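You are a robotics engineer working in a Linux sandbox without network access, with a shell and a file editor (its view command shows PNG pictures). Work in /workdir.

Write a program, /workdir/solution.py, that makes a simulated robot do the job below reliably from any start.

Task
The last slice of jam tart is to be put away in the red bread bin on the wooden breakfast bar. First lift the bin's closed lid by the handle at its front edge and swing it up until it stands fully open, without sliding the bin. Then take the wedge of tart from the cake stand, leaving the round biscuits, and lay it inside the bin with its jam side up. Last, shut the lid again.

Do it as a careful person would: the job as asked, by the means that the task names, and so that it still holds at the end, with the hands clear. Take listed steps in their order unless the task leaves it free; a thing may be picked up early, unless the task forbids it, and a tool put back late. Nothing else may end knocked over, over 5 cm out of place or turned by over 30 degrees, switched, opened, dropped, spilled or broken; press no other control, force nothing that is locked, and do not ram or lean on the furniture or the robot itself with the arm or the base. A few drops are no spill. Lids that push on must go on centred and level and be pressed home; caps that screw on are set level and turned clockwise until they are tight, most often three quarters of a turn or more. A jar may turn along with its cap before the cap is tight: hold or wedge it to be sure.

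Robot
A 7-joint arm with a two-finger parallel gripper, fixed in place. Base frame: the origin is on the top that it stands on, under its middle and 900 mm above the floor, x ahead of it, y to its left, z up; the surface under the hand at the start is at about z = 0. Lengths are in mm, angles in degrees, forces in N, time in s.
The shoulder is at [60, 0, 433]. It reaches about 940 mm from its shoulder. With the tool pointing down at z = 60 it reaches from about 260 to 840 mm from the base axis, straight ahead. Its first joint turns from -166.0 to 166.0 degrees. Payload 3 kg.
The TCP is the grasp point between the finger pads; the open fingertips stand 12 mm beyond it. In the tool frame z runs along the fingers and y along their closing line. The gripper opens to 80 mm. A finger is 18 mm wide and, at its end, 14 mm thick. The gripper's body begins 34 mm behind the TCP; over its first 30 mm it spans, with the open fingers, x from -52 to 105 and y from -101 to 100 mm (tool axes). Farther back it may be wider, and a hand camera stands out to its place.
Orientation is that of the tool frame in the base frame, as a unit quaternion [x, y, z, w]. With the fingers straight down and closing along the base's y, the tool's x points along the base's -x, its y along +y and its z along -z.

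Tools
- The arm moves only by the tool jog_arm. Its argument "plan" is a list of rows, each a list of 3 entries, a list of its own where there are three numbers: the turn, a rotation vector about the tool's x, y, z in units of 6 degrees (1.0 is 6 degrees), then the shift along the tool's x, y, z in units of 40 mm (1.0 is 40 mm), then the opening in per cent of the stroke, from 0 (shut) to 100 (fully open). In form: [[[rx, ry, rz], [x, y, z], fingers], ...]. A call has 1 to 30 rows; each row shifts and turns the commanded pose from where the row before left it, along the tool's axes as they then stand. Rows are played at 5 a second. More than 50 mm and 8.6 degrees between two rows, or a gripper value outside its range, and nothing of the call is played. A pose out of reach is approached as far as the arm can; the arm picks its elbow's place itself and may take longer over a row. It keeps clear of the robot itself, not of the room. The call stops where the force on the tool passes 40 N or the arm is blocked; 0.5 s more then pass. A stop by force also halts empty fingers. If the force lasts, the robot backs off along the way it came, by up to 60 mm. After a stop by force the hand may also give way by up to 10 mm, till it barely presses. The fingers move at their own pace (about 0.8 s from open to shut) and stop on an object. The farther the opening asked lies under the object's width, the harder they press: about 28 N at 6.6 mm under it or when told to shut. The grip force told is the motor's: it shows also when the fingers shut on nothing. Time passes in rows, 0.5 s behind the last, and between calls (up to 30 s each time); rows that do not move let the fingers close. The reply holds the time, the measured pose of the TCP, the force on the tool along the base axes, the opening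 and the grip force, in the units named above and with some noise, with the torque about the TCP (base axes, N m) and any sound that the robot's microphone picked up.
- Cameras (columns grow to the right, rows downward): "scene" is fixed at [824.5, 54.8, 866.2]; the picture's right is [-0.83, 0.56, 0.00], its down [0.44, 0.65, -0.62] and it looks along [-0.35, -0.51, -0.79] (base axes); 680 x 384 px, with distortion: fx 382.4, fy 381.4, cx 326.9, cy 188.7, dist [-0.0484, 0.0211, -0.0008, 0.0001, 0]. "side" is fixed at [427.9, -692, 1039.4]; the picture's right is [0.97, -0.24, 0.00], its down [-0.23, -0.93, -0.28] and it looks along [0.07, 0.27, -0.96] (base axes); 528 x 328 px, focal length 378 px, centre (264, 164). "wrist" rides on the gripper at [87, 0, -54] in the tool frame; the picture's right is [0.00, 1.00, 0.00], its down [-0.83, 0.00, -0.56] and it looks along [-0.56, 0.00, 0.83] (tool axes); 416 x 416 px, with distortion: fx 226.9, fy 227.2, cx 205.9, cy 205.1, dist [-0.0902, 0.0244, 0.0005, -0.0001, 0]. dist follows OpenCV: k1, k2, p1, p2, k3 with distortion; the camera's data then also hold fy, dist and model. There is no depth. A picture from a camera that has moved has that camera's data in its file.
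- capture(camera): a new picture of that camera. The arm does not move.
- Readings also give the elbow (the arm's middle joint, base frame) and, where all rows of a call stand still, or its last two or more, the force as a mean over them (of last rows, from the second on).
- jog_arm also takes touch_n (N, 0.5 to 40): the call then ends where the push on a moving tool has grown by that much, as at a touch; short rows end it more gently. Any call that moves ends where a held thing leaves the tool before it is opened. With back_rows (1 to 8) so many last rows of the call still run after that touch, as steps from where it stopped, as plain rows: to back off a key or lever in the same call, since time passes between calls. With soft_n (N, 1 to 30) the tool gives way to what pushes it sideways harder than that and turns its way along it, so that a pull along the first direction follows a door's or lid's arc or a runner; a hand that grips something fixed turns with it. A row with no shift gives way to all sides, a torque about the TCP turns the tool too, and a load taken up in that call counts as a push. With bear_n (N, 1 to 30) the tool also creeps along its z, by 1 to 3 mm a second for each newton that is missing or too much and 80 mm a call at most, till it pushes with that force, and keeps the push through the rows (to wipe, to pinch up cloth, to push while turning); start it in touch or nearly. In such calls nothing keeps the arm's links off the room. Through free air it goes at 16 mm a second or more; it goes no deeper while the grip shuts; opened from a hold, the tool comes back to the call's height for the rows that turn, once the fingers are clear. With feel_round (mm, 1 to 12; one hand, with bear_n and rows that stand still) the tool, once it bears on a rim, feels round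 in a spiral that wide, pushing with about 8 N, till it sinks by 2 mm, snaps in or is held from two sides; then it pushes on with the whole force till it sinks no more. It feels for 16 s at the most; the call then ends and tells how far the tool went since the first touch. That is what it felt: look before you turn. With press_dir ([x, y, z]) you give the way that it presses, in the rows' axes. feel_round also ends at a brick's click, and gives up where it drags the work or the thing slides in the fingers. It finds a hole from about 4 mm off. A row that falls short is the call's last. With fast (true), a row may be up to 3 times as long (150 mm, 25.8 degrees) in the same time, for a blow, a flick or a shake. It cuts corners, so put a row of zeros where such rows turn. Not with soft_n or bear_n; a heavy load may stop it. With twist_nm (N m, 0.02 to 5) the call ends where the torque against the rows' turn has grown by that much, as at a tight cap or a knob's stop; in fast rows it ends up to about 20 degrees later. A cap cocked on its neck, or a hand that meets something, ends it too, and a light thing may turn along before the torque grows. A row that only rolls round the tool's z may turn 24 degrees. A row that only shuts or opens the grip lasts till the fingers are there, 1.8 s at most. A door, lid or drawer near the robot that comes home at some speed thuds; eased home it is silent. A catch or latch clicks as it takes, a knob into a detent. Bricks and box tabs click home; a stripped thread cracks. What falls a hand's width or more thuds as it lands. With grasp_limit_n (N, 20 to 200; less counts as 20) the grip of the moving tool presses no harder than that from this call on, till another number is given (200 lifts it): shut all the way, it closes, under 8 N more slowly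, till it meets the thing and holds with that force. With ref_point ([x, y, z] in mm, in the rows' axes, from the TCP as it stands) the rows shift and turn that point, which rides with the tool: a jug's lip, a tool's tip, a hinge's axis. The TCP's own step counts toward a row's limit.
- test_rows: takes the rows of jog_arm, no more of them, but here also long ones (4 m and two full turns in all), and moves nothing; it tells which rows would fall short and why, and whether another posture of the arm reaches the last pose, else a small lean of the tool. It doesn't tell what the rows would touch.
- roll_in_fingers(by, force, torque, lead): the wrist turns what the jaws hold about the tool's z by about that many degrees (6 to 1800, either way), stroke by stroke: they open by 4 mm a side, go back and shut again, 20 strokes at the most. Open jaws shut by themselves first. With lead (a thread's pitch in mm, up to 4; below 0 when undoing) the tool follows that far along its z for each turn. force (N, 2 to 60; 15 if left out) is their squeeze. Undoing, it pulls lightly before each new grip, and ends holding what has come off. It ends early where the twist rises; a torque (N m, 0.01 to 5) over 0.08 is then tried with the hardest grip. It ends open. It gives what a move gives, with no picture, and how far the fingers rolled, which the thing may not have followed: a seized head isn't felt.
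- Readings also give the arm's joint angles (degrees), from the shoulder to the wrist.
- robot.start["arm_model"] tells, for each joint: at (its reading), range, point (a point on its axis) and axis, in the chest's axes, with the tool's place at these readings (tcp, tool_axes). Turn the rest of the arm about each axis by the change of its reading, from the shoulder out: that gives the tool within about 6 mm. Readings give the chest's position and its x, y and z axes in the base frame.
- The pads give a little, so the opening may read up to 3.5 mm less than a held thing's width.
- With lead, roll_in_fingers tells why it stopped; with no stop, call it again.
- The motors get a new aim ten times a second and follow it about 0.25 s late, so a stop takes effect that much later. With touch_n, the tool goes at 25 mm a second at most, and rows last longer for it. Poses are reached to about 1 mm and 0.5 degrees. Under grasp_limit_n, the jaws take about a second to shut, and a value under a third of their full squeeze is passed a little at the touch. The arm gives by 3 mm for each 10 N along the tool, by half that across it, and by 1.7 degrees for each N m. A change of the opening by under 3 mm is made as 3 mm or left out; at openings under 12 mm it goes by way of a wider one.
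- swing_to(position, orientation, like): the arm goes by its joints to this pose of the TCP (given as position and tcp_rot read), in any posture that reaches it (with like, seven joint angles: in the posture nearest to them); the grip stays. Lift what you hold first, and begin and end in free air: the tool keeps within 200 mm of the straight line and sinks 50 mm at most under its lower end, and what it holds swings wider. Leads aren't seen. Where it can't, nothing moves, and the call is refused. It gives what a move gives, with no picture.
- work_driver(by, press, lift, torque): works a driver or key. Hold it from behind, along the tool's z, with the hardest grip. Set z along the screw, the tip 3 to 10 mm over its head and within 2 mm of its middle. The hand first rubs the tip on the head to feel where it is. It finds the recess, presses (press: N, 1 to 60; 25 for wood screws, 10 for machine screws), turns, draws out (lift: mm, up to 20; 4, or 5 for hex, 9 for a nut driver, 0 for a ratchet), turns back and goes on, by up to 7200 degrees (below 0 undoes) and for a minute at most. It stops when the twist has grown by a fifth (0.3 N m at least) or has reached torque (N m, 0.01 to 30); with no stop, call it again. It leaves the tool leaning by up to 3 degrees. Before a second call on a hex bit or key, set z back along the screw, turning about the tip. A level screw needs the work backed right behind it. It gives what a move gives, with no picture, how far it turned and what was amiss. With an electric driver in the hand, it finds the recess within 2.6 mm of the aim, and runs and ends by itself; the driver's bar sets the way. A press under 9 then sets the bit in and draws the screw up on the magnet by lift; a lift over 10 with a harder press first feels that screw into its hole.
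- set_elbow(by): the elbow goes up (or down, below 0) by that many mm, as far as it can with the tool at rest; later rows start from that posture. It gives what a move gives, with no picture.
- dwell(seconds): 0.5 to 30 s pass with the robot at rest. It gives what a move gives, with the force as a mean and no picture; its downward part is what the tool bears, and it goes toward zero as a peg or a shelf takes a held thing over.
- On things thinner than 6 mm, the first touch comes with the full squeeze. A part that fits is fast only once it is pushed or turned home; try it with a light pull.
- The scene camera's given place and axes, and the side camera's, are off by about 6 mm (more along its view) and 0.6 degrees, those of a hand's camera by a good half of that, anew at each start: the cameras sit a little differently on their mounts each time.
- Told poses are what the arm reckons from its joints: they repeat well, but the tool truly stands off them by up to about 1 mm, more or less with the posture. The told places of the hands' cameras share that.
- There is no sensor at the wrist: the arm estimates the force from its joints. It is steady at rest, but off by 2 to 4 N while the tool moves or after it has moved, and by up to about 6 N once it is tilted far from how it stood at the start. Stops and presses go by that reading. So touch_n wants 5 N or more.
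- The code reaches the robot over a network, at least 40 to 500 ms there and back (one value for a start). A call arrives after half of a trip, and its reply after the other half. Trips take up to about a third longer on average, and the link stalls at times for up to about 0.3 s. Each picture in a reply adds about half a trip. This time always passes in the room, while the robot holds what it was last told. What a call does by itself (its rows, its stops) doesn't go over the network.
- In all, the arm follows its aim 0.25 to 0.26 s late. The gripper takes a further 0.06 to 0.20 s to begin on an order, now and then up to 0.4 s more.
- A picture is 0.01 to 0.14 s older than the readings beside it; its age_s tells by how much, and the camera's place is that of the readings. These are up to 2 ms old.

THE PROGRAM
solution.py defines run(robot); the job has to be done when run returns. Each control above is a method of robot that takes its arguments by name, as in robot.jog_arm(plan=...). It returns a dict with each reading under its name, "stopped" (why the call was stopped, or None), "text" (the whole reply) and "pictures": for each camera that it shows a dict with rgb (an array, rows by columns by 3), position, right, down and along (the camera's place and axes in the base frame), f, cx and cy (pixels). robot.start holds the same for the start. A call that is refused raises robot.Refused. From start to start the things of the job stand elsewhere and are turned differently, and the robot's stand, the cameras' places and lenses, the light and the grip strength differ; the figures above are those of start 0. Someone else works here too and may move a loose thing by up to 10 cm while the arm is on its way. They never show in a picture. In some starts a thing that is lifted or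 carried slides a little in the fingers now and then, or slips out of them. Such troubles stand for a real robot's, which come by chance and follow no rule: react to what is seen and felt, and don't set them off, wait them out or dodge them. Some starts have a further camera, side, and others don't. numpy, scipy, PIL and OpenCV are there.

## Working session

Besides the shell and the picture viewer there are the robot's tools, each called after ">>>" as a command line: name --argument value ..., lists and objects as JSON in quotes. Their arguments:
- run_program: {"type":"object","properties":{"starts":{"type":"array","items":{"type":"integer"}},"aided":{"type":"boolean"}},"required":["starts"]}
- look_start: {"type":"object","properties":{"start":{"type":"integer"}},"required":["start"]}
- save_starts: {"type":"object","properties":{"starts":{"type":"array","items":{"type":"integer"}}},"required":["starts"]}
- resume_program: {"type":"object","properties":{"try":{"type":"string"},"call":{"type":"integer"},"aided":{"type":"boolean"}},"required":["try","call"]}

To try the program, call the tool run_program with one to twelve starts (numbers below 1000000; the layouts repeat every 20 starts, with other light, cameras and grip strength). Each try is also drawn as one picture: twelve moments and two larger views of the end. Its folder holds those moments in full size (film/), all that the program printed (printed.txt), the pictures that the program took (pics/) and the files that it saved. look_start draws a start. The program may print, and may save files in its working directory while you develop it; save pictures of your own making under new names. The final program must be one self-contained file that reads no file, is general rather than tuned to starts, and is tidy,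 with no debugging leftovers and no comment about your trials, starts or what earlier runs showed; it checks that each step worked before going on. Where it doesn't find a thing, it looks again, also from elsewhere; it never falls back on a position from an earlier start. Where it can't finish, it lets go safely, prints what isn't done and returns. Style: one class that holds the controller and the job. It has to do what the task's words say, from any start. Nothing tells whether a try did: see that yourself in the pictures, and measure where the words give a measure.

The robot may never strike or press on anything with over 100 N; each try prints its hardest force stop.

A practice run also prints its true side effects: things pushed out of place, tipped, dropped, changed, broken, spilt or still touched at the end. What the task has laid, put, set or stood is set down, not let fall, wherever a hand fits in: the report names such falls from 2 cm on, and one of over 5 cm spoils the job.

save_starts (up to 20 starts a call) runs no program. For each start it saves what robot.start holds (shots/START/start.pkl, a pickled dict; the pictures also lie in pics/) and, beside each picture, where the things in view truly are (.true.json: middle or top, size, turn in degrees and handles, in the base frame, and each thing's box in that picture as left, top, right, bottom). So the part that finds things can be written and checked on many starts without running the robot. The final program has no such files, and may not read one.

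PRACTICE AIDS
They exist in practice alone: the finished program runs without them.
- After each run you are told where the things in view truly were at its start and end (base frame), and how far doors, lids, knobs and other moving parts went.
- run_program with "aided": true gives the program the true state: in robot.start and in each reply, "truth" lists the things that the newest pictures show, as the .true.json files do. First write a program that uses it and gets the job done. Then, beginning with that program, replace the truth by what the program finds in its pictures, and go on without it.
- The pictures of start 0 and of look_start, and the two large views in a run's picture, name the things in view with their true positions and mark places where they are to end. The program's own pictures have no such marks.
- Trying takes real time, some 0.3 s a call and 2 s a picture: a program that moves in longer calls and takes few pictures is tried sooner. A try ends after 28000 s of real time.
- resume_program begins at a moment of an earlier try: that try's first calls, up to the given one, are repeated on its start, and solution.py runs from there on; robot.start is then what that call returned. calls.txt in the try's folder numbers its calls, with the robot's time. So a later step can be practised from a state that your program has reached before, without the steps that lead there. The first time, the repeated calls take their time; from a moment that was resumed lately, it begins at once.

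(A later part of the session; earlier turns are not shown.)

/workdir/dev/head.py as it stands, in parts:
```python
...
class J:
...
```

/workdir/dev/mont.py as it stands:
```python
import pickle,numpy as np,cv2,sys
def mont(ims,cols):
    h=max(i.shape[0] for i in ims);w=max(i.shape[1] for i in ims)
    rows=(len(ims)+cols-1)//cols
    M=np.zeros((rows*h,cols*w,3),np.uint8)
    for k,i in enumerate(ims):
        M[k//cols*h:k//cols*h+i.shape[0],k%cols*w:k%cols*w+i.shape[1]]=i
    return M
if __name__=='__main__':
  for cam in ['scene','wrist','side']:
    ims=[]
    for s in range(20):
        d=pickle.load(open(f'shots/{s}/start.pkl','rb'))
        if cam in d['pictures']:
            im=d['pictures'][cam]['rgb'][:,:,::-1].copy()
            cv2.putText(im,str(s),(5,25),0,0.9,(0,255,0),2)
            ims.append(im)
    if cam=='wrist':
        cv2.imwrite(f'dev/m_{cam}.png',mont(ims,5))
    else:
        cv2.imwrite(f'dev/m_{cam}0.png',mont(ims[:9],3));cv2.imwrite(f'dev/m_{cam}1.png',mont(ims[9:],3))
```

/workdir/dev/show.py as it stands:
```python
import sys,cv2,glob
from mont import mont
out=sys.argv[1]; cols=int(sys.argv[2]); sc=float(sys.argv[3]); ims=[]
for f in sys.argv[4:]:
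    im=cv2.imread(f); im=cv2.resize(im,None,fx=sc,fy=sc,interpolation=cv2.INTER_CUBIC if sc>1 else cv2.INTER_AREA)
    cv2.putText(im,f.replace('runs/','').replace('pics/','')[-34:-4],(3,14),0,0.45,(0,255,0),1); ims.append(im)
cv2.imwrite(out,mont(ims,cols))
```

```bash
cd /workdir && head -8 runs/004_start0/printed.txt | cut -c1-250; P=runs/004_start0/pics; python3 dev/show.py dev/a.png 3 1.3 $(ls $P/*wrist.png | tail -2) runs/003_start0/pics/028_wrist.png
```

```text
o45 err [-0.1 -0.1  0.2] [0. 0. 0.] F [-0.2, 0.6, 0.6] gap 45.4 1.3 q [-52.7, 61.6, -16.8, 72.1, 19.6, 49.2, 42.7] None [] 19.2
     [([382.0, -659.0, 109.0], -117.0, 0, [108.0, 57.0, 17.0])]
o42 err [-0.1 -0.1  0.3] [0. 0. 0.] F [-0.1, 0.4, 0.6] gap 36.7 12.3 q [-52.7, 61.6, -16.8, 72.1, 19.6, 49.2, 42.6] stopped in row 1: the held thing left the tool; the commanded pose is now the measured one [] 20.5
     [([382.0, -659.0, 109.0], -118.0, 0, [108.0, 57.0, 17.0])]
o39 err [-0.1 -0.1  0.3] [0. 0. 0.] F [-0.1, 0.8, 0.5] gap 49.0 0.0 q [-52.7, 61.6, -16.8, 72.1, 19.6, 49.2, 42.6] stopped in row 1: the held thing left the tool; the commanded pose is now the measured one [] 22.0
     [([382.0, -659.0, 109.0], -118.0, 0, [108.0, 57.0, 17.0])]
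o36 err [-0.2 -0.2  0.3] [0. 0. 0.] F [-0.1, 0.6, 0.5] gap 36.4 9.4 q [-52.7, 61.6, -16.8, 72.1, 19.5, 49.2, 42.6] None [] 22.9
     [([382.0, -659.0, 109.0], -118.0, 0, [108.0, 57.0, 17.0])]
```

View /workdir/dev/a.png

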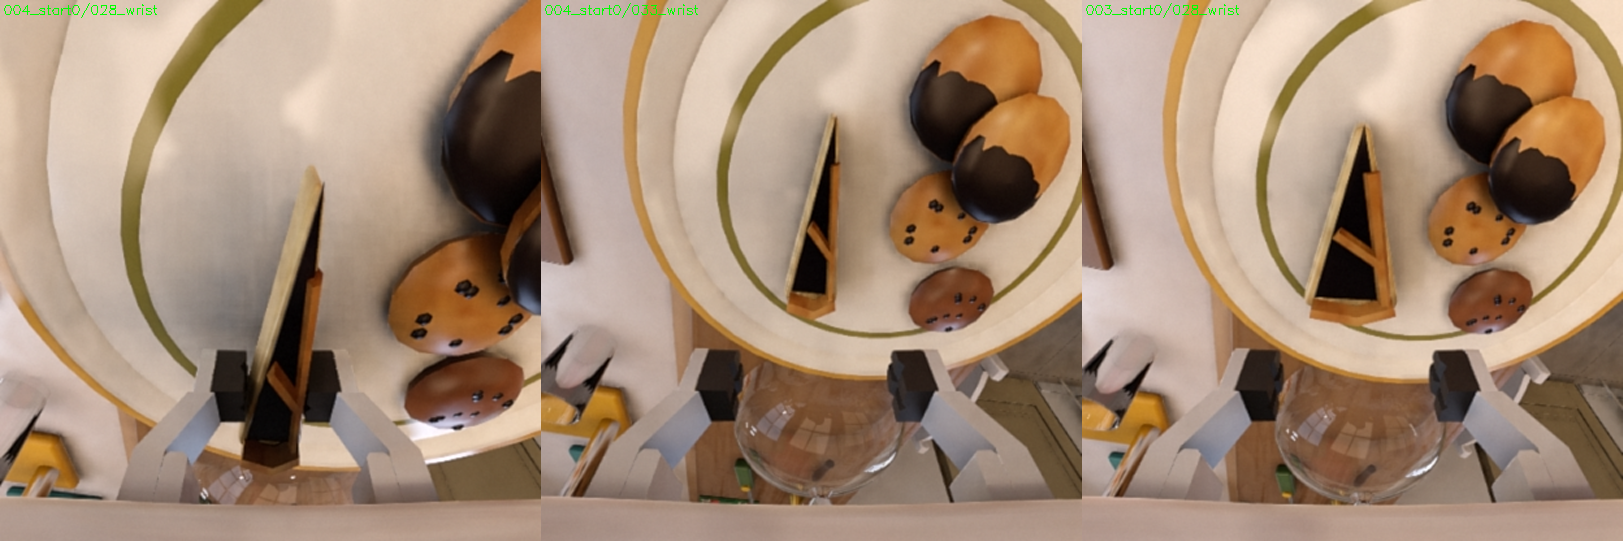

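```bash
cd /workdir && cat dev/head.py > solution.py; cat >> solution.py <<'E'
def run(robot):
    def st(tag,l): print(f"{tag:14s} t {l['clock']:.1f} gap {l['finger_gap']} f {l['finger_force']} F {l['ft_force']} {(l['stopped'] or '')[:48]}",[(t['centre'],t['yaw']) for t in l.get('truth',[]) if t['name'].startswith('jam')])
    def g(*o): st(str(o),robot.jog_arm(plan=[[[0,0,0],[0,0,0],x/0.8] for x in o]))
    def d(): st('   dwell',robot.dwell(seconds=0.5))
    for o in (45,42,39): g(o); d(); d()
    g(52); g(41); d(); d()
    g(52); g(40); d(); d()
    g(52); g(48,44,40); d()
    g(52); g(46); g(43); d(); g(40); d(); g(44); d(); g(39); d()
    g(52); g(50); g(49); g(48); g(47); g(46); g(45); g(44)
E
```

```text
(no output)
```

>>> resume_program --try "003_start0" --call 11 --aided true

```text
start 0: the program ran to its end; ended at 62 s after 38 calls; force stops 0; side effects: tart slice broken; picture: runs/005_start0/film.png
truly, at the start (base frame, mm): bread bin lid middle [674.0, -382.0, 136.0], turned to -0.0 degrees (shut 0.0, open 78.0); jam tart slice middle [382.0, -660.0, 109.0], turned -117.0 degrees; bread bin middle [730.0, -417.0, 113.0], turned -122.0 degrees; calculator key 7 middle [293.0, -244.0, 16.0], slid to -0.0 (shut 0.0, open 3.0); calculator key 4 middle [272.0, -231.0, 16.0], slid to -0.0 (shut 0.0, open 3.0); calculator key 8 middle [280.0, -264.0, 16.0], slid to -0.0 (shut 0.0, open 3.0); calculator key 5 middle [259.0, -252.0, 16.0], slid to -0.0 (shut 0.0, open 3.0); calculator key 1 middle [251.0, -218.0, 16.0], slid to -0.0 (shut 0.0, open 3.0); calculator key 9 middle [268.0, -285.0, 16.0], slid to -0.0 (shut 0.0, open 3.0); calculator key 2 middle [238.0, -239.0, 16.0], slid to -0.0 (shut 0.0, open 3.0); grater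 presser middle [25.0, -313.0, 196.0], turned to -0.0 degrees (shut 0.0, open 120.0); calculator key 6 middle [247.0, -272.0, 16.0], slid to -0.0 (shut 0.0, open 3.0); calculator clear key middle [230.0, -206.0, 16.0], slid to -0.0 (shut 0.0, open 3.0); calculator divide key middle [256.0, -305.0, 16.0], slid to -0.0 (shut 0.0, open 3.0); calculator middle [262.0, -267.0, 7.0], turned -121.0 degrees; calculator key 3 middle [226.0, -260.0, 16.0], slid to -0.0 (shut 0.0, open 3.0)
truly, at the end (base frame, mm): bread bin lid middle [674.0, -382.0, 136.0], turned to -0.0 degrees (shut 0.0, open 78.0); jam tart slice middle [382.0, -658.0, 109.0], turned -118.0 degrees; bread bin middle [730.0, -417.0, 113.0], turned -122.0 degrees; cake stand middle [428.0, -674.0, 63.0], turned -129.0 degrees; chocolate chip biscuit middle [445.0, -685.0, 106.0], turned -149.0 degrees; cocoa biscuit middle [439.0, -747.0, 106.0], turned -149.0 degrees; dipped biscuit middle [479.0, -663.0, 117.0], turned -148.0 degrees; dipped biscuit middle [473.0, -631.0, 106.0], turned -149.0 degrees; hard cheese piece middle [180.0, -471.0, 25.0], turned -117.0 degrees; hard cheese piece middle [126.0, -538.0, 25.0], turned -118.0 degrees; glass dome middle [251.0, -947.0, 91.0], turned -129.0 degrees; olive wood board middle [128.0, -512.0, 7.0], turned -129.0 degrees; hard cheese piece middle [130.0, -486.0, 25.0], turned -117.0 degrees; hard cheese piece middle [76.0, -553.0, 25.0], turned -150.0 degrees; juice glass middle [30.0, -729.0, 48.0], turned -129.0 degrees; calculator divide key middle [256.0, -305.0, 16.0], slid to -0.0 (shut 0.0, open 3.0)
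truly, parts that move: bread bin lid turns from 0 (shut) to 78 (open) degrees: -0 at the start, -0 to -0 on the way, -0 at the end; calculator key 7 slides from 0 (shut) to 3 (open) mm: -0 at the start, -0 to -0 on the way, -0 at the end; calculator key 4 slides from 0 (shut) to 3 (open) mm: -0 at the start, -0 to -0 on the way, -0 at the end; calculator key 8 slides from 0 (shut) to 3 (open) mm: -0 at the start, -0 to -0 on the way, -0 at the end; calculator key 5 slides from 0 (shut) to 3 (open) mm: -0 at the start, -0 to -0 on the way, -0 at the end; calculator key 1 slides from 0 (shut) to 3 (open) mm: -0 at the start, -0 to -0 on the way, -0 at the end; calculator key 9 slides from 0 (shut) to 3 (open) mm: -0 at the start, -0 to -0 on the way, -0 at the end; calculator key 2 slides from 0 (shut) to 3 (open) mm: -0 at the start, -0 to -0 on the way, -0 at the end
 -659.0, 109.0], -118.0)]
   dwell       t 32.4 gap 40.0 f 1.6 F [-0.2, 0.5, 0.8]  [([382.0, -659.0, 109.0], -118.0)]
   dwell       t 33.6 gap 40.0 f 0.9 F [-0.1, 0.6, 0.8]  [([382.0, -659.0, 109.0], -118.0)]
(52,)          t 34.7 gap 52.2 f 0.0 F [0.0, 0.7, 0.6]  [([382.0, -659.0, 109.0], -118.0)]
(40,)          t 35.8 gap 39.6 f 7.0 F [-0.1, 0.6, 0.6]  [([382.0, -658.0, 109.0], -118.0)]
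   dwell       t 37.0 gap 39.6 f 5.1 F [-0.1, 0.5, 0.6]  [([382.0, -658.0, 109.0], -118.0)]
   dwell       t 38.2 gap 40.3 f 2.1 F [0.0, 0.8, 0.7]  [([382.0, -658.0, 109.0], -118.0)]
(52,)          t 39.3 gap 52.2 f 0.0 F [-0.1, 0.7, 0.6]  [([382.0, -658.0, 109.0], -118.0)]
(48, 44, 40)   t 40.8 gap 39.6 f 3.4 F [-0.1, 0.5, 0.7]  [([382.0, -658.0, 109.0], -118.0)]
   dwell       t 42.0 gap 39.2 f 2.1 F [-0.3, 0.5, 0.7]  [([382.0, -658.0, 109.0], -118.0)]
(52,)          t 43.1 gap 52.2 f 0.0 F [0.0, 0.7, 0.5]  [([382.0, -658.0, 109.0], -118.0)]
(46,)          t 44.2 gap 46.4 f 0.1 F [-0.1, 0.7, 0.5]  [([382.0, -658.0, 109.0], -118.0)]
(43,)          t 45.6 gap 43.2 f 0.1 F [0.0, 0.7, 0.5]  [([382.0, -658.0, 109.0], -118.0)]
   dwell       t 46.8 gap 43.2 f 0.1 F [0.0, 0.8, 0.5]  [([382.0, -658.0, 109.0], -118.0)]
(40,)          t 47.7 gap 40.3 f 3.4 F [0.0, 0.5, 0.8]  [([382.0, -658.0, 109.0], -118.0)]
   dwell       t 48.9 gap 40.0 f 2.1 F [-0.2, 0.6, 0.6]  [([382.0, -658.0, 109.0], -118.0)]
(44,)          t 50.0 gap 43.9 f 0.1 F [0.0, 0.7, 0.5]  [([382.0, -658.0, 109.0], -118.0)]
   dwell       t 51.2 gap 43.9 f 0.1 F [0.1, 0.8, 0.5]  [([382.0, -658.0, 109.0], -118.0)]
(39,)          t 52.3 gap 40.0 f 2.9 F [-0.1, 0.6, 0.7]  [([382.0, -658.0, 109.0], -118.0)]
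   dwell       t 53.5 gap 39.6 f 2.1 F [-0.1, 0.5, 0.7]  [([382.0, -658.0, 109.0], -118.0)]
(52,)          t 54.5 gap 51.5 f 0.0 F [-0.1, 0.7, 0.6]  [([382.0, -658.0, 109.0], -118.0)]
(50,)          t 55.4 gap 51.5 f 0.1 F [0.0, 0.7, 0.6]  [([382.0, -658.0, 109.0], -118.0)]
(49,)          t 56.8 gap 48.6 f 0.1 F [-0.1, 0.7, 0.6]  [([382.0, -658.0, 109.0], -118.0)]
(48,)          t 57.7 gap 48.6 f 0.1 F [-0.1, 0.7, 0.6]  [([382.0, -658.0, 109.0], -118.0)]
(47,)          t 58.6 gap 48.6 f 0.1 F [0.0, 0.7, 0.6]  [([382.0, -658.0, 109.0], -118.0)]
(46,)          t 60.0 gap 45.7 f 0.1 F [-0.1, 0.7, 0.5]  [([382.0, -658.0, 109.0], -118.0)]
(45,)          t 60.9 gap 45.7 f 0.0 F [-0.1, 0.7, 0.5]  [([382.0, -658.0, 109.0], -118.0)]
(44,)          t 61.8 gap 45.7 f 0.1 F [-0.1, 0.7, 0.6]  [([382.0, -658.0, 109.0], -118.0)]
```

```bash
cd /workdir && cat runs/005_start0/printed.txt | cut -c1-200
```

```text
(45,)          t 19.2 gap 45.4 f 0.8 F [0.0, 0.5, 0.6]  [([382.0, -659.0, 109.0], -117.0)]
   dwell       t 20.4 gap 45.4 f 0.5 F [-0.2, 0.5, 0.6]  [([382.0, -659.0, 109.0], -117.0)]
   dwell       t 21.7 gap 45.4 f 0.6 F [-0.2, 0.6, 0.6]  [([382.0, -659.0, 109.0], -117.0)]
(42,)          t 22.9 gap 36.7 f 12.7 F [-0.1, 0.5, 0.5] stopped in row 1: the held thing left the tool;  [([382.0, -659.0, 109.0], -118.0)]
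   dwell       t 24.1 gap 42.1 f 1.1 F [-0.1, 0.7, 0.6]  [([382.0, -659.0, 109.0], -117.0)]
   dwell       t 25.3 gap 42.1 f 2.0 F [0.0, 0.7, 0.7]  [([382.0, -659.0, 109.0], -117.0)]
(39,)          t 26.6 gap 34.2 f 14.6 F [-0.1, 0.6, 0.6] stopped in row 1: the held thing left the tool;  [([382.0, -659.0, 109.0], -118.0)]
   dwell       t 27.8 gap 39.2 f 1.6 F [0.1, 0.8, 0.5]  [([382.0, -659.0, 109.0], -118.0)]
   dwell       t 29.0 gap 39.2 f 2.5 F [0.1, 0.8, 0.6]  [([382.0, -659.0, 109.0], -118.0)]
(52,)          t 30.1 gap 52.6 f 0.0 F [0.0, 0.7, 0.5]  [([382.0, -659.0, 109.0], -118.0)]
(41,)          t 31.2 gap 40.7 f 3.0 F [-0.1, 0.5, 0.7]  [([382.0, -659.0, 109.0], -118.0)]
   dwell       t 32.4 gap 40.0 f 1.6 F [-0.2, 0.5, 0.8]  [([382.0, -659.0, 109.0], -118.0)]
   dwell       t 33.6 gap 40.0 f 0.9 F [-0.1, 0.6, 0.8]  [([382.0, -659.0, 109.0], -118.0)]
(52,)          t 34.7 gap 52.2 f 0.0 F [0.0, 0.7, 0.6]  [([382.0, -659.0, 109.0], -118.0)]
(40,)          t 35.8 gap 39.6 f 7.0 F [-0.1, 0.6, 0.6]  [([382.0, -658.0, 109.0], -118.0)]
   dwell       t 37.0 gap 39.6 f 5.1 F [-0.1, 0.5, 0.6]  [([382.0, -658.0, 109.0], -118.0)]
   dwell       t 38.2 gap 40.3 f 2.1 F [0.0, 0.8, 0.7]  [([382.0, -658.0, 109.0], -118.0)]
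(52,)          t 39.3 gap 52.2 f 0.0 F [-0.1, 0.7, 0.6]  [([382.0, -658.0, 109.0], -118.0)]
(48, 44, 40)   t 40.8 gap 39.6 f 3.4 F [-0.1, 0.5, 0.7]  [([382.0, -658.0, 109.0], -118.0)]
   dwell       t 42.0 gap 39.2 f 2.1 F [-0.3, 0.5, 0.7]  [([382.0, -658.0, 109.0], -118.0)]
(52,)          t 43.1 gap 52.2 f 0.0 F [0.0, 0.7, 0.5]  [([382.0, -658.0, 109.0], -118.0)]
(46,)          t 44.2 gap 46.4 f 0.1 F [-0.1, 0.7, 0.5]  [([382.0, -658.0, 109.0], -118.0)]
(43,)          t 45.6 gap 43.2 f 0.1 F [0.0, 0.7, 0.5]  [([382.0, -658.0, 109.0], -118.0)]
   dwell       t 46.8 gap 43.2 f 0.1 F [0.0, 0.8, 0.5]  [([382.0, -658.0, 109.0], -118.0)]
(40,)          t 47.7 gap 40.3 f 3.4 F [0.0, 0.5, 0.8]  [([382.0, -658.0, 109.0], -118.0)]
   dwell       t 48.9 gap 40.0 f 2.1 F [-0.2, 0.6, 0.6]  [([382.0, -658.0, 109.0], -118.0)]
(44,)          t 50.0 gap 43.9 f 0.1 F [0.0, 0.7, 0.5]  [([382.0, -658.0, 109.0], -118.0)]
   dwell       t 51.2 gap 43.9 f 0.1 F [0.1, 0.8, 0.5]  [([382.0, -658.0, 109.0], -118.0)]
(39,)          t 52.3 gap 40.0 f 2.9 F [-0.1, 0.6, 0.7]  [([382.0, -658.0, 109.0], -118.0)]
   dwell       t 53.5 gap 39.6 f 2.1 F [-0.1, 0.5, 0.7]  [([382.0, -658.0, 109.0], -118.0)]
(52,)          t 54.5 gap 51.5 f 0.0 F [-0.1, 0.7, 0.6]  [([382.0, -658.0, 109.0], -118.0)]
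(50,)          t 55.4 gap 51.5 f 0.1 F [0.0, 0.7, 0.6]  [([382.0, -658.0, 109.0], -118.0)]
(49,)          t 56.8 gap 48.6 f 0.1 F [-0.1, 0.7, 0.6]  [([382.0, -658.0, 109.0], -118.0)]
(48,)          t 57.7 gap 48.6 f 0.1 F [-0.1, 0.7, 0.6]  [([382.0, -658.0, 109.0], -118.0)]
(47,)          t 58.6 gap 48.6 f 0.1 F [0.0, 0.7, 0.6]  [([382.0, -658.0, 109.0], -118.0)]
(46,)          t 60.0 gap 45.7 f 0.1 F [-0.1, 0.7, 0.5]  [([382.0, -658.0, 109.0], -118.0)]
(45,)          t 60.9 gap 45.7 f 0.0 F [-0.1, 0.7, 0.5]  [([382.0, -658.0, 109.0], -118.0)]
(44,)          t 61.8 gap 45.7 f 0.1 F [-0.1, 0.7, 0.6]  [([382.0, -658.0, 109.0], -118.0)]
```

```bash
cd /workdir && cat > solution.py <<'E'
def run(robot):
    def st(tag,l): print(f"{tag:8s} t {l['clock']:.2f} gap {l['finger_gap']} f {l['finger_force']} {(l['stopped'] or '')[:48]}")
    def g(*o,dz=0.0): st(str(o),robot.jog_arm(plan=[[[0,0,0],[0,0,dz/40],x/0.8] for x in o]))
    def c(n):
        L=[robot.capture(camera='wrist') for i in range(n)]
        print('    ',' '.join(f"{l['clock']:.2f}:{l['finger_gap']}/{l['finger_force']}" for l in L))
    g(39.5,dz=-0.1); c(10)
    g(39.5,39.5,39.5,dz=-4); c(6)
    g(39.5,39.5,39.5,dz=4); c(3)
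    g(52); c(1)
E
```

```text
(no output)
```

>>> resume_program --try "003_start0" --call 11

```text
start 0: the program crashed; ended at 22 s after 11 calls; force stops 0; side effects: tart slice broken; tart slice is still touched; picture: runs/006_start0/film.png
truly, at the start (base frame, mm): bread bin lid middle [674.0, -382.0, 136.0], turned to -0.0 degrees (shut 0.0, open 78.0); jam tart slice middle [382.0, -660.0, 109.0], turned -117.0 degrees; bread bin middle [730.0, -417.0, 113.0], turned -122.0 degrees; calculator key 7 middle [293.0, -244.0, 16.0], slid to -0.0 (shut 0.0, open 3.0); calculator key 4 middle [272.0, -231.0, 16.0], slid to -0.0 (shut 0.0, open 3.0); calculator key 8 middle [280.0, -264.0, 16.0], slid to -0.0 (shut 0.0, open 3.0); calculator key 5 middle [259.0, -252.0, 16.0], slid to -0.0 (shut 0.0, open 3.0); calculator key 1 middle [251.0, -218.0, 16.0], slid to -0.0 (shut 0.0, open 3.0); calculator key 9 middle [268.0, -285.0, 16.0], slid to -0.0 (shut 0.0, open 3.0); calculator key 2 middle [238.0, -239.0, 16.0], slid to -0.0 (shut 0.0, open 3.0); grater presser middle [25.0, -313.0, 196.0], turned to -0.0 degrees (shut 0.0, open 120.0); calculator key 6 middle [247.0, -272.0, 16.0], slid to -0.0 (shut 0.0, open 3.0); calculator clear key middle [230.0, -206.0, 16.0], slid to -0.0 (shut 0.0, open 3.0); calculator divide key middle [256.0, -305.0, 16.0], slid to -0.0 (shut 0.0, open 3.0); calculator middle [262.0, -267.0, 7.0], turned -121.0 degrees; calculator key 3 middle [226.0, -260.0, 16.0], slid to -0.0 (shut 0.0, open 3.0)
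truly, at the end (base frame, mm): bread bin lid middle [674.0, -382.0, 136.0], turned to -0.0 degrees (shut 0.0, open 78.0); jam tart slice middle [382.0, -659.0, 109.0], turned -118.0 degrees; bread bin middle [730.0, -417.0, 113.0], turned -122.0 degrees; cake stand middle [428.0, -674.0, 63.0], turned -129.0 degrees; chocolate chip biscuit middle [445.0, -685.0, 106.0], turned -149.0 degrees; cocoa biscuit middle [439.0, -747.0, 106.0], turned -149.0 degrees; dipped biscuit middle [479.0, -662.0, 117.0], turned -148.0 degrees; dipped biscuit middle [473.0, -631.0, 106.0], turned -149.0 degrees; hard cheese piece middle [180.0, -471.0, 25.0], turned -117.0 degrees; hard cheese piece middle [126.0, -538.0, 25.0], turned -118.0 degrees; glass dome middle [251.0, -947.0, 91.0], turned -129.0 degrees; olive wood board middle [128.0, -512.0, 7.0], turned -129.0 degrees; hard cheese piece middle [130.0, -486.0, 25.0], turned -117.0 degrees; hard cheese piece middle [76.0, -553.0, 25.0], turned -150.0 degrees; juice glass middle [30.0, -729.0, 48.0], turned -129.0 degrees; calculator divide key middle [256.0, -305.0, 16.0], slid to -0.0 (shut 0.0, open 3.0)
truly, parts that move: bread bin lid turns from 0 (shut) to 78 (open) degrees: -0 at the start, -0 to -0 on the way, -0 at the end; calculator key 7 slides from 0 (shut) to 3 (open) mm: -0 at the start, -0 to -0 on the way, -0 at the end; calculator key 4 slides from 0 (shut) to 3 (open) mm: -0 at the start, -0 to -0 on the way, -0 at the end; calculator key 8 slides from 0 (shut) to 3 (open) mm: -0 at the start, -0 to -0 on the way, -0 at the end; calculator key 5 slides from 0 (shut) to 3 (open) mm: -0 at the start, -0 to -0 on the way, -0 at the end; calculator key 1 slides from 0 (shut) to 3 (open) mm: -0 at the start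, -0 to -0 on the way, -0 at the end; calculator key 9 slides from 0 (shut) to 3 (open) mm: -0 at the start, -0 to -0 on the way, -0 at the end; calculator key 2 slides from 0 (shut) to 3 (open) mm: -0 at the start, -0 to -0 on the way, -0 at the end
(39.5,)  t 19.40 gap 40.0 f 6.2 
Traceback (most recent call last):
  File "solution.py", line 7, in run
    g(39.5,dz=-0.1); c(10)
                     ~^^^^
  File "solution.py", line 6, in c
    print('    ',' '.join(f"{l['clock']:.2f}:{l['finger_gap']}/{l['finger_force']}" for l in L))
                 ~~~~~~~~^^^^^^^^^^^^^^^^^^^^^^^^^^^^^^^^^^^^^^^^^^^^^^^^^^^^^^^^^^^^^^^^^^^^^^
  File "solution.py", line 6, in <genexpr>
    print('    ',' '.join(f"{l['clock']:.2f}:{l['finger_gap']}/{l['finger_force']}" for l in L))
                             ~^^^^^^^^^
KeyError: 'clock'
```

```bash
cd /workdir && cat runs/006_start0/calls.txt | tail -12 | tr '\n' ';'; cat > dev/crop.py <<'E'
import sys,cv2
from mont import mont
out=sys.argv[1]; cols=int(sys.argv[2]); sc=float(sys.argv[3]); x0,y0,x1,y1=map(int,sys.argv[4].split(',')); ims=[]
for f in sys.argv[5:]:
    im=cv2.imread(f)[y0:y1,x0:x1]; im=cv2.resize(im,None,fx=sc,fy=sc,interpolation=cv2.INTER_CUBIC)
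    cv2.putText(im,f.replace('runs/','').replace('pics/','').replace('_wrist','').replace('_start','s')[-24:-4],(3,14),0,0.45,(0,255,0),1); ims.append(im)
cv2.imwrite(out,mont(ims,cols))
E
python3 dev/crop.py dev/a.png 6 1.6 110,120,320,380 runs/003_start0/pics/014_wrist.png runs/003_start0/pics/021_wrist.png $(ls runs/006_start0/pics/*wrist.png | tail -10)
```

```text
11 18.1 s capture;12 19.4 s jog_arm;13 19.6 s capture;14 19.9 s capture;15 20.1 s capture;16 20.4 s capture;17 20.8 s capture;18 21.0 s capture;19 21.3 s capture;20 21.6 s capture;21 21.8 s capture;22 22.1 s capture;
```

View /workdir/dev/a.png

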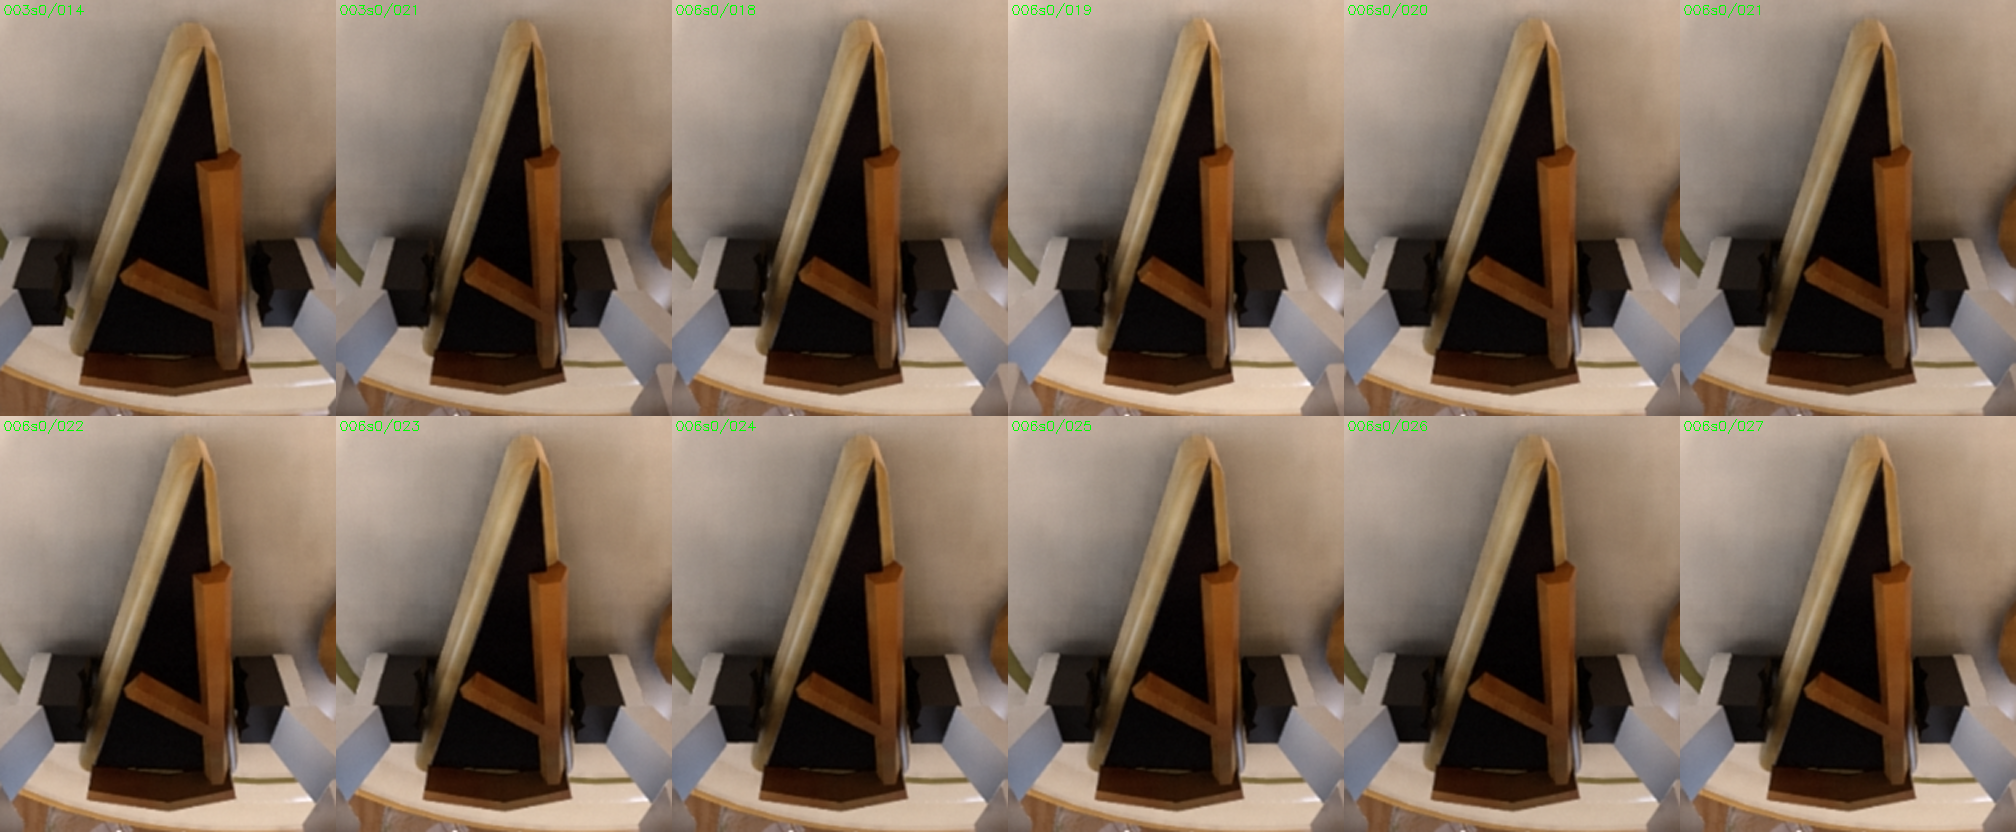

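```bash
cd /workdir && cat > solution.py <<'E'
def run(robot):
    def f(l): return f"{l['finger_gap']}/{l['finger_force']}{'!' if l['stopped'] else ''}"
    def g(*o,dz=0.0): return f(robot.jog_arm(plan=[[[0,0,0],[0,0,dz/40],x/0.8] for x in o]))
    def d(): return f(robot.dwell(seconds=0.5))
    for o in (46.5,46,45.5,45,44.5,44,43.5,43,42.5,42,41.5,41,40.5,40):
        print(o,g(o),d(),d(),d(),'|',g(o+3.6))
    g(52)
E
```

```text
(no output)
```

>>> resume_program --try "003_start0" --call 11

```text
start 0: the program ran to its end; ended at 112 s after 71 calls; force stops 0; side effects: tart slice broken; picture: runs/007_start0/film.png
truly, at the start (base frame, mm): bread bin lid middle [674.0, -382.0, 136.0], turned to -0.0 degrees (shut 0.0, open 78.0); jam tart slice middle [382.0, -660.0, 109.0], turned -117.0 degrees; bread bin middle [730.0, -417.0, 113.0], turned -122.0 degrees; calculator key 7 middle [293.0, -244.0, 16.0], slid to -0.0 (shut 0.0, open 3.0); calculator key 4 middle [272.0, -231.0, 16.0], slid to -0.0 (shut 0.0, open 3.0); calculator key 8 middle [280.0, -264.0, 16.0], slid to -0.0 (shut 0.0, open 3.0); calculator key 5 middle [259.0, -252.0, 16.0], slid to -0.0 (shut 0.0, open 3.0); calculator key 1 middle [251.0, -218.0, 16.0], slid to -0.0 (shut 0.0, open 3.0); calculator key 9 middle [268.0, -285.0, 16.0], slid to -0.0 (shut 0.0, open 3.0); calculator key 2 middle [238.0, -239.0, 16.0], slid to -0.0 (shut 0.0, open 3.0); grater presser middle [25.0, -313.0, 196.0], turned to -0.0 degrees (shut 0.0, open 120.0); calculator key 6 middle [247.0, -272.0, 16.0], slid to -0.0 (shut 0.0, open 3.0); calculator clear key middle [230.0, -206.0, 16.0], slid to -0.0 (shut 0.0, open 3.0); calculator divide key middle [256.0, -305.0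, 16.0], slid to -0.0 (shut 0.0, open 3.0); calculator middle [262.0, -267.0, 7.0], turned -121.0 degrees; calculator key 3 middle [226.0, -260.0, 16.0], slid to -0.0 (shut 0.0, open 3.0)
truly, at the end (base frame, mm): bread bin lid middle [674.0, -382.0, 136.0], turned to -0.0 degrees (shut 0.0, open 78.0); jam tart slice middle [383.0, -658.0, 109.0], turned -118.0 degrees; bread bin middle [730.0, -417.0, 113.0], turned -122.0 degrees; cake stand middle [428.0, -674.0, 63.0], turned -129.0 degrees; chocolate chip biscuit middle [445.0, -685.0, 106.0], turned -149.0 degrees; cocoa biscuit middle [439.0, -747.0, 106.0], turned -149.0 degrees; dipped biscuit middle [480.0, -663.0, 116.0], turned -148.0 degrees; dipped biscuit middle [473.0, -631.0, 106.0], turned -149.0 degrees; hard cheese piece middle [180.0, -471.0, 25.0], turned -117.0 degrees; hard cheese piece middle [126.0, -538.0, 25.0], turned -118.0 degrees; glass dome middle [251.0, -947.0, 91.0], turned -129.0 degrees; olive wood board middle [128.0, -512.0, 7.0], turned -129.0 degrees; hard cheese piece middle [130.0, -486.0, 25.0], turned -117.0 degrees; hard cheese piece middle [76.0, -553.0, 25.0], turned -150.0 degrees; juice glass middle [30.0, -729.0, 48.0], turned -129.0 degrees; calculator divide key middle [256.0, -305.0, 16.0], slid to -0.0 (shut 0.0, open 3.0)
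truly, parts that move: bread bin lid turns from 0 (shut) to 78 (open) degrees: -0 at the start, -0 to -0 on the way, -0 at the end; calculator key 7 slides from 0 (shut) to 3 (open) mm: -0 at the start, -0 to -0 on the way, -0 at the end; calculator key 4 slides from 0 (shut) to 3 (open) mm: -0 at the start, -0 to -0 on the way, -0 at the end; calculator key 8 slides from 0 (shut) to 3 (open) mm: -0 at the start, -0 to -0 on the way, -0 at the end; calculator key 5 slides from 0 (shut) to 3 (open) mm: -0 at the start, -0 to -0 on the way, -0 at the end; calculator key 1 slides from 0 (shut) to 3 (open) mm: -0 at the start, -0 to -0 on the way, -0 at the end; calculator key 9 slides from 0 (shut) to 3 (open) mm: -0 at the start, -0 to -0 on the way, -0 at the end; calculator key 2 slides from 0 (shut) to 3 (open) mm: -0 at the start, -0 to -0 on the way, -0 at the end
46.5 46.1/0.2 46.4/0.4 46.1/0.5 46.1/0.7 | 50.0/0.1
46 46.4/1.1 46.4/0.7 46.4/0.3 46.4/0.9 | 49.3/0.0
45.5 45.7/1.2 45.7/0.8 45.4/0.0 45.7/0.8 | 49.7/0.0
45 45.0/0.9! 44.6/1.4 44.6/0.6 44.6/0.9 | 49.0/0.0
44.5 43.6/1.5! 43.6/1.2 43.6/1.8 43.6/1.7 | 47.5/0.1
44 43.9/1.5! 43.9/1.5 43.9/1.0 43.9/1.4 | 47.9/0.0
43.5 43.6/1.6! 43.6/1.3 43.2/1.2 43.6/1.9 | 47.5/0.1
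43 42.8/2.0! 42.5/2.2 42.5/1.7 42.5/2.8 | 46.4/0.0
42.5 37.1/12.4! 42.8/1.3 42.8/0.8 42.8/0.9 | 46.1/0.1
42 42.1/2.3 42.1/1.7 42.1/1.2 42.1/1.7 | 46.1/0.2
41.5 42.1/3.2 41.8/2.5 41.8/1.6 41.8/2.5 | 45.0/1.2
41 36.0/13.0! 41.4/1.5 41.4/1.5 41.4/1.4 | 44.6/0.0
40.5 35.6/13.1! 41.0/2.1 41.0/1.6 41.0/1.6 | 44.3/0.6
40 34.9/13.2! 40.7/1.7 40.3/2.2 40.3/1.6 | 43.6/0.2
```

```bash
cd /workdir && cat dev/head.py > solution.py; cat >> solution.py <<'E'
def run(robot):
    j=J(robot)
    def f(l): return f"{l['finger_gap']}/{l['finger_force']}{'!' if l['stopped'] else ''}"
    def tt(l):
        R=Rot.from_quat(l['tcp_rot']).as_matrix()
        return [(R.T@(np.array(t['centre'])-l['position']),t['yaw'],t['tilt']) for t in l.get('truth',[]) if t['name'].startswith('jam')]
    def g(o,n=1,sh=(0,0,0),tu=(0,0,0)):
        l=robot.jog_arm(plan=[[[x/6 for x in tu],[x/40 for x in sh],o/0.8]]*n); print(o,n,sh,tu,f(l),l['position'],l['ft_force'],tt(l),(l['stopped'] or '')[:20])
    def d(): print('   ',f(robot.dwell(seconds=0.5)))
    o=43.7
    g(o); d(); d()
    g(o,4,(0,0,-4)); d()
    g(o,4,(0,0,-10)); d(); robot.capture(camera='wrist')
    g(o,6,(0,15,0)); g(o,6,(0,-15,0)); g(o,3,(0,30,0)); g(o,3,(0,-30,0))
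    g(o,3,(30,0,0)); g(o,3,(-30,0,0))
    g(o,8,tu=(0,0,6)); g(o,8,tu=(0,0,-6))
    g(o,4,tu=(0,5,0)); g(o,4,tu=(0,-5,0))
    print(f(robot.dwell(seconds=20))); robot.capture(camera='wrist')
    g(o,4,(0,0,10)); g(o,4,(0,0,3.8)); g(52); g(52,3,(0,0,-25)); robot.capture(camera='wrist')
E
```

```text
(no output)
```

>>> resume_program --try "003_start0" --call 11 --aided true

```text
start 0: the program ran to its end; ended at 75 s after 25 calls; force stops 1, the hardest at 40 N; side effects: tart slice broken; jam tart slice was let fall 3 cm into its place; picture: runs/008_start0/film.png
truly, at the start (base frame, mm): bread bin lid middle [674.0, -382.0, 136.0], turned to -0.0 degrees (shut 0.0, open 78.0); jam tart slice middle [382.0, -660.0, 109.0], turned -117.0 degrees; bread bin middle [730.0, -417.0, 113.0], turned -122.0 degrees; calculator key 7 middle [293.0, -244.0, 16.0], slid to -0.0 (shut 0.0, open 3.0); calculator key 4 middle [272.0, -231.0, 16.0], slid to -0.0 (shut 0.0, open 3.0); calculator key 8 middle [280.0, -264.0, 16.0], slid to -0.0 (shut 0.0, open 3.0); calculator key 5 middle [259.0, -252.0, 16.0], slid to -0.0 (shut 0.0, open 3.0); calculator key 1 middle [251.0, -218.0, 16.0], slid to -0.0 (shut 0.0, open 3.0); calculator key 9 middle [268.0, -285.0, 16.0], slid to -0.0 (shut 0.0, open 3.0); calculator key 2 middle [238.0, -239.0, 16.0], slid to -0.0 (shut 0.0, open 3.0); grater presser middle [25.0, -313.0, 196.0], turned to -0.0 degrees (shut 0.0, open 120.0); calculator key 6 middle [247.0, -272.0, 16.0], slid to -0.0 (shut 0.0, open 3.0); calculator clear key middle [230.0, -206.0, 16.0], slid to -0.0 (shut 0.0, open 3.0); calculator divide key middle [256.0, -305.0, 16.0], slid to -0.0 (shut 0.0, open 3.0); calculator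 middle [262.0, -267.0, 7.0], turned -121.0 degrees; calculator key 3 middle [226.0, -260.0, 16.0], slid to -0.0 (shut 0.0, open 3.0)
truly, at the end (base frame, mm): bread bin lid middle [674.0, -382.0, 136.0], turned to -0.0 degrees (shut 0.0, open 78.0); jam tart slice middle [377.0, -676.0, 106.0], turned -113.0 degrees; bread bin middle [730.0, -417.0, 113.0], turned -122.0 degrees; chocolate chip biscuit middle [445.0, -685.0, 106.0], turned -149.0 degrees; cake stand middle [428.0, -674.0, 63.0], turned -129.0 degrees; dipped biscuit middle [479.0, -662.0, 117.0], turned -148.0 degrees; cocoa biscuit middle [439.0, -747.0, 106.0], turned -149.0 degrees; dipped biscuit middle [473.0, -631.0, 106.0], turned -149.0 degrees; hard cheese piece middle [180.0, -471.0, 25.0], turned -117.0 degrees; hard cheese piece middle [126.0, -538.0, 25.0], turned -118.0 degrees; glass dome middle [251.0, -947.0, 91.0], turned -129.0 degrees; olive wood board middle [128.0, -512.0, 7.0], turned -129.0 degrees; hard cheese piece middle [130.0, -486.0, 25.0], turned -117.0 degrees; hard cheese piece middle [76.0, -553.0, 25.0], turned -150.0 degrees; juice glass middle [30.0, -729.0, 48.0], turned -129.0 degrees; calculator divide key middle [256.0, -305.0, 16.0], slid to -0.0 (shut 0.0, open 3.0)
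truly, parts that move: bread bin lid turns from 0 (shut) to 78 (open) degrees: -0 at the start, -0 to -0 on the way, -0 at the end; calculator key 7 slides from 0 (shut) to 3 (open) mm: -0 at the start, -0 to -0 on the way, -0 at the end; calculator key 4 slides from 0 (shut) to 3 (open) mm: -0 at the start, -0 to -0 on the way, -0 at the end; calculator key 8 slides from 0 (shut) to 3 (open) mm: -0 at the start, -0 to -0 on the way, -0 at the end; calculator key 5 slides from 0 (shut) to 3 (open) mm: -0 at the start, -0 to -0 on the way, -0 at the end; calculator key 1 slides from 0 (shut) to 3 (open) mm: -0 at the start, -0 to -0 on the way, -0 at the end; calculator key 9 slides from 0 (shut) to 3 (open) mm: -0 at the start, -0 to -0 on the way, -0 at the end; calculator key 2 slides from 0 (shut) to 3 (open) mm: -0 at the start, -0 to -0 on the way, -0 at the end
43.7 1 (0, 0, 0) (0, 0, 0) 43.9/2.1 [376.7, -670.1, 113.8] [-0.2, 0.6, 0.6] [(array([12.3, -0.2,  4.8]), -117.0, 0)] 
    43.6/1.2
    43.6/1.3
43.7 4 (0, 0, -4) (0, 0, 0) 43.6/1.6! [376.7, -669.9, 117.2] [0.6, 0.7, -0.4] [(array([11.2,  0.3,  6.2]), -117.0, 2)] stopped in row 1: th
    43.6/0.7
43.7 4 (0, 0, -10) (0, 0, 0) 43.2/0.1 [377.1, -670.1, 157.0] [0.9, -0.8, -1.1] [(array([ 0.1, -0. , 31. ]), -116.0, 23)] 
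    43.2/0.1
43.7 6 (0, 15, 0) (0, 0, 0) 43.2/0.0 [446.5, -704.2, 157.1] [1.5, -1.0, -0.7] [(array([ -3.7, -77. ,  48.2]), -113.0, 0)] 
43.7 6 (0, -15, 0) (0, 0, 0) 43.2/0.1 [365.8, -664.2, 157.3] [1.2, 0.1, -0.2] [(array([-3.3, 13.2, 48.3]), -113.0, 0)] 
43.7 3 (0, 30, 0) (0, 0, 0) 43.2/0.0 [446.0, -704.1, 157.2] [1.0, 0.1, 0.8] [(array([ -3.5, -76.3,  48.5]), -113.0, 0)] 
43.7 3 (0, -30, 0) (0, 0, 0) 43.2/0.0 [365.6, -664.0, 157.5] [1.1, 0.6, -0.3] [(array([-3.4, 13.2, 48.5]), -113.0, 0)] 
43.7 3 (30, 0, 0) (0, 0, 0) 43.2/0.0 [405.2, -584.7, 156.9] [0.7, 0.4, -0.4] [(array([-92. ,  13.7,  47.8]), -113.0, 0)] 
43.7 3 (-30, 0, 0) (0, 0, 0) 43.2/0.0 [366.5, -664.6, 157.8] [1.4, 0.4, -1.0] [(array([-3.3, 12.3, 48.8]), -113.0, 0)] 
43.7 8 (0, 0, 0) (0, 0, 6) 43.2/0.1 [366.3, -663.7, 157.4] [0.5, 0.5, -0.4] [(array([ 6.8, 11.6, 48.4]), -113.0, 0)] 
43.7 8 (0, 0, 0) (0, 0, -6) 43.2/0.1 [366.3, -664.1, 157.2] [1.3, 0.9, -0.4] [(array([-3.7, 12.7, 48.2]), -113.0, 0)] 
43.7 4 (0, 0, 0) (0, 5, 0) 43.2/0.1 [365.7, -664.2, 156.9] [1.3, -0.4, -1.0] [(array([-19.5,  13.1,  43.9]), -113.0, 0)] 
43.7 4 (0, 0, 0) (0, -5, 0) 43.2/0.1 [365.9, -663.8, 157.6] [1.4, -0.4, -0.2] [(array([-3.6, 12.9, 48.7]), -113.0, 0)] 
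43.2/0.0
43.7 4 (0, 0, 10) (0, 0, 0) 43.2/0.1! [366.6, -666.5, 127.2] [-0.3, 0.6, 0.6] [(array([-2. , 12.3, 19.4]), -113.0, 0)] stopped in row 4: th
43.7 4 (0, 0, 3.8) (0, 0, 0) 42.5/0.1 [368.5, -668.7, 121.9] [-1.0, 5.3, 17.5] [(array([-2.7, 10.4, 17.2]), -113.0, 0)] 
52 1 (0, 0, 0) (0, 0, 0) 52.2/0.1 [368.1, -668.4, 123.1] [1.4, 0.3, -0.9] [(array([-2.8, 10.7, 17.5]), -113.0, 0)] 
52 3 (0, 0, -25) (0, 0, 0) 52.2/0.0 [366.2, -665.5, 186.0] [1.1, 0.0, -0.5] [(array([-4.6, 13.6, 80.1]), -113.0, 0)]
```

```bash
cd /workdir && head -9 runs/008_start0/printed.txt | cut -c1-200
```

```text
43.7 1 (0, 0, 0) (0, 0, 0) 43.9/2.1 [376.7, -670.1, 113.8] [-0.2, 0.6, 0.6] [(array([12.3, -0.2,  4.8]), -117.0, 0)] 
    43.6/1.2
    43.6/1.3
43.7 4 (0, 0, -4) (0, 0, 0) 43.6/1.6! [376.7, -669.9, 117.2] [0.6, 0.7, -0.4] [(array([11.2,  0.3,  6.2]), -117.0, 2)] stopped in row 1: th
    43.6/0.7
43.7 4 (0, 0, -10) (0, 0, 0) 43.2/0.1 [377.1, -670.1, 157.0] [0.9, -0.8, -1.1] [(array([ 0.1, -0. , 31. ]), -116.0, 23)] 
    43.2/0.1
43.7 6 (0, 15, 0) (0, 0, 0) 43.2/0.0 [446.5, -704.2, 157.1] [1.5, -1.0, -0.7] [(array([ -3.7, -77. ,  48.2]), -113.0, 0)] 
43.7 6 (0, -15, 0) (0, 0, 0) 43.2/0.1 [365.8, -664.2, 157.3] [1.2, 0.1, -0.2] [(array([-3.3, 13.2, 48.3]), -113.0, 0)] 
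```

```bash
cd /workdir && cat > dev/gaphead.py <<'E'
import numpy as np
def px(im):
    g=im[283:297].astype(float).mean(0).mean(1)
    # outer edges of the dark pads (white finger -> dark pad)
    d=np.diff(g)
    def pk(a,lo,hi):
        i=lo+np.argmax(a[lo:hi]); w=np.maximum(a[i-1:i+2],0); return i+(w[2]-w[0])/w.sum()
    return pk(d,262,312)-pk(-d,108,158)
def tools(robot):
    def f(l): return f"{l['finger_gap']}/{l['finger_force']}{'!' if l['stopped'] else ''}"
    def g(*o,dz=0.0,**k): return f(robot.jog_arm(plan=[[[0,0,0],[0,0,dz/40],x/0.8] for x in o],**k))
    def d(): return f(robot.dwell(seconds=0.5))
    def c(n): return ' '.join(f"{(px(robot.capture(camera='wrist')['pictures']['wrist']['rgb'])-K0)/K1:.1f}" for i in range(n))
    return f,g,d,c
K0,K1=0,1
E
python3 - <<'E'
import cv2,glob,sys
sys.path.insert(0,'dev')
from gaphead import px
for f in ['runs/003_start0/pics/014_wrist.png','runs/003_start0/pics/021_wrist.png']+sorted(glob.glob('runs/006_start0/pics/*wrist.png'))[-10:]: print(f[-13:],round(px(cv2.imread(f)),1),end='; ')
E
```

```text
014_wrist.png 182.9; 021_wrist.png 141.9; 018_wrist.png 146.1; 019_wrist.png 139.9; 020_wrist.png 148.3; 021_wrist.png 151.9; 022_wrist.png 151.9; 023_wrist.png 151.0; 024_wrist.png 151.0; 025_wrist.png 151.0; 026_wrist.png 151.0; 027_wrist.png 151.0; 
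```

```bash
cd /workdir && sed -i 's/^K0,K1=.*/K0,K1=45.08,2.66/' dev/gaphead.py && cat dev/gaphead.py > solution.py && cat >> solution.py <<'E'
def run(robot):
    f,g,d,c=tools(robot)
    print(g(48.2),d())
    for o in (45,41.8,38.6,35.4):
        print(o,g(o,dz=0.5 if o in(45,38.6) else -0.5),'|',c(9),'|',d(),d())
    print(g(52))
    for o in (46,45,44,43,42):
        print(o,g(o),d(),'|',g(o+4))
    g(52); robot.capture(camera='wrist')
E
```

```text
(no output)
```

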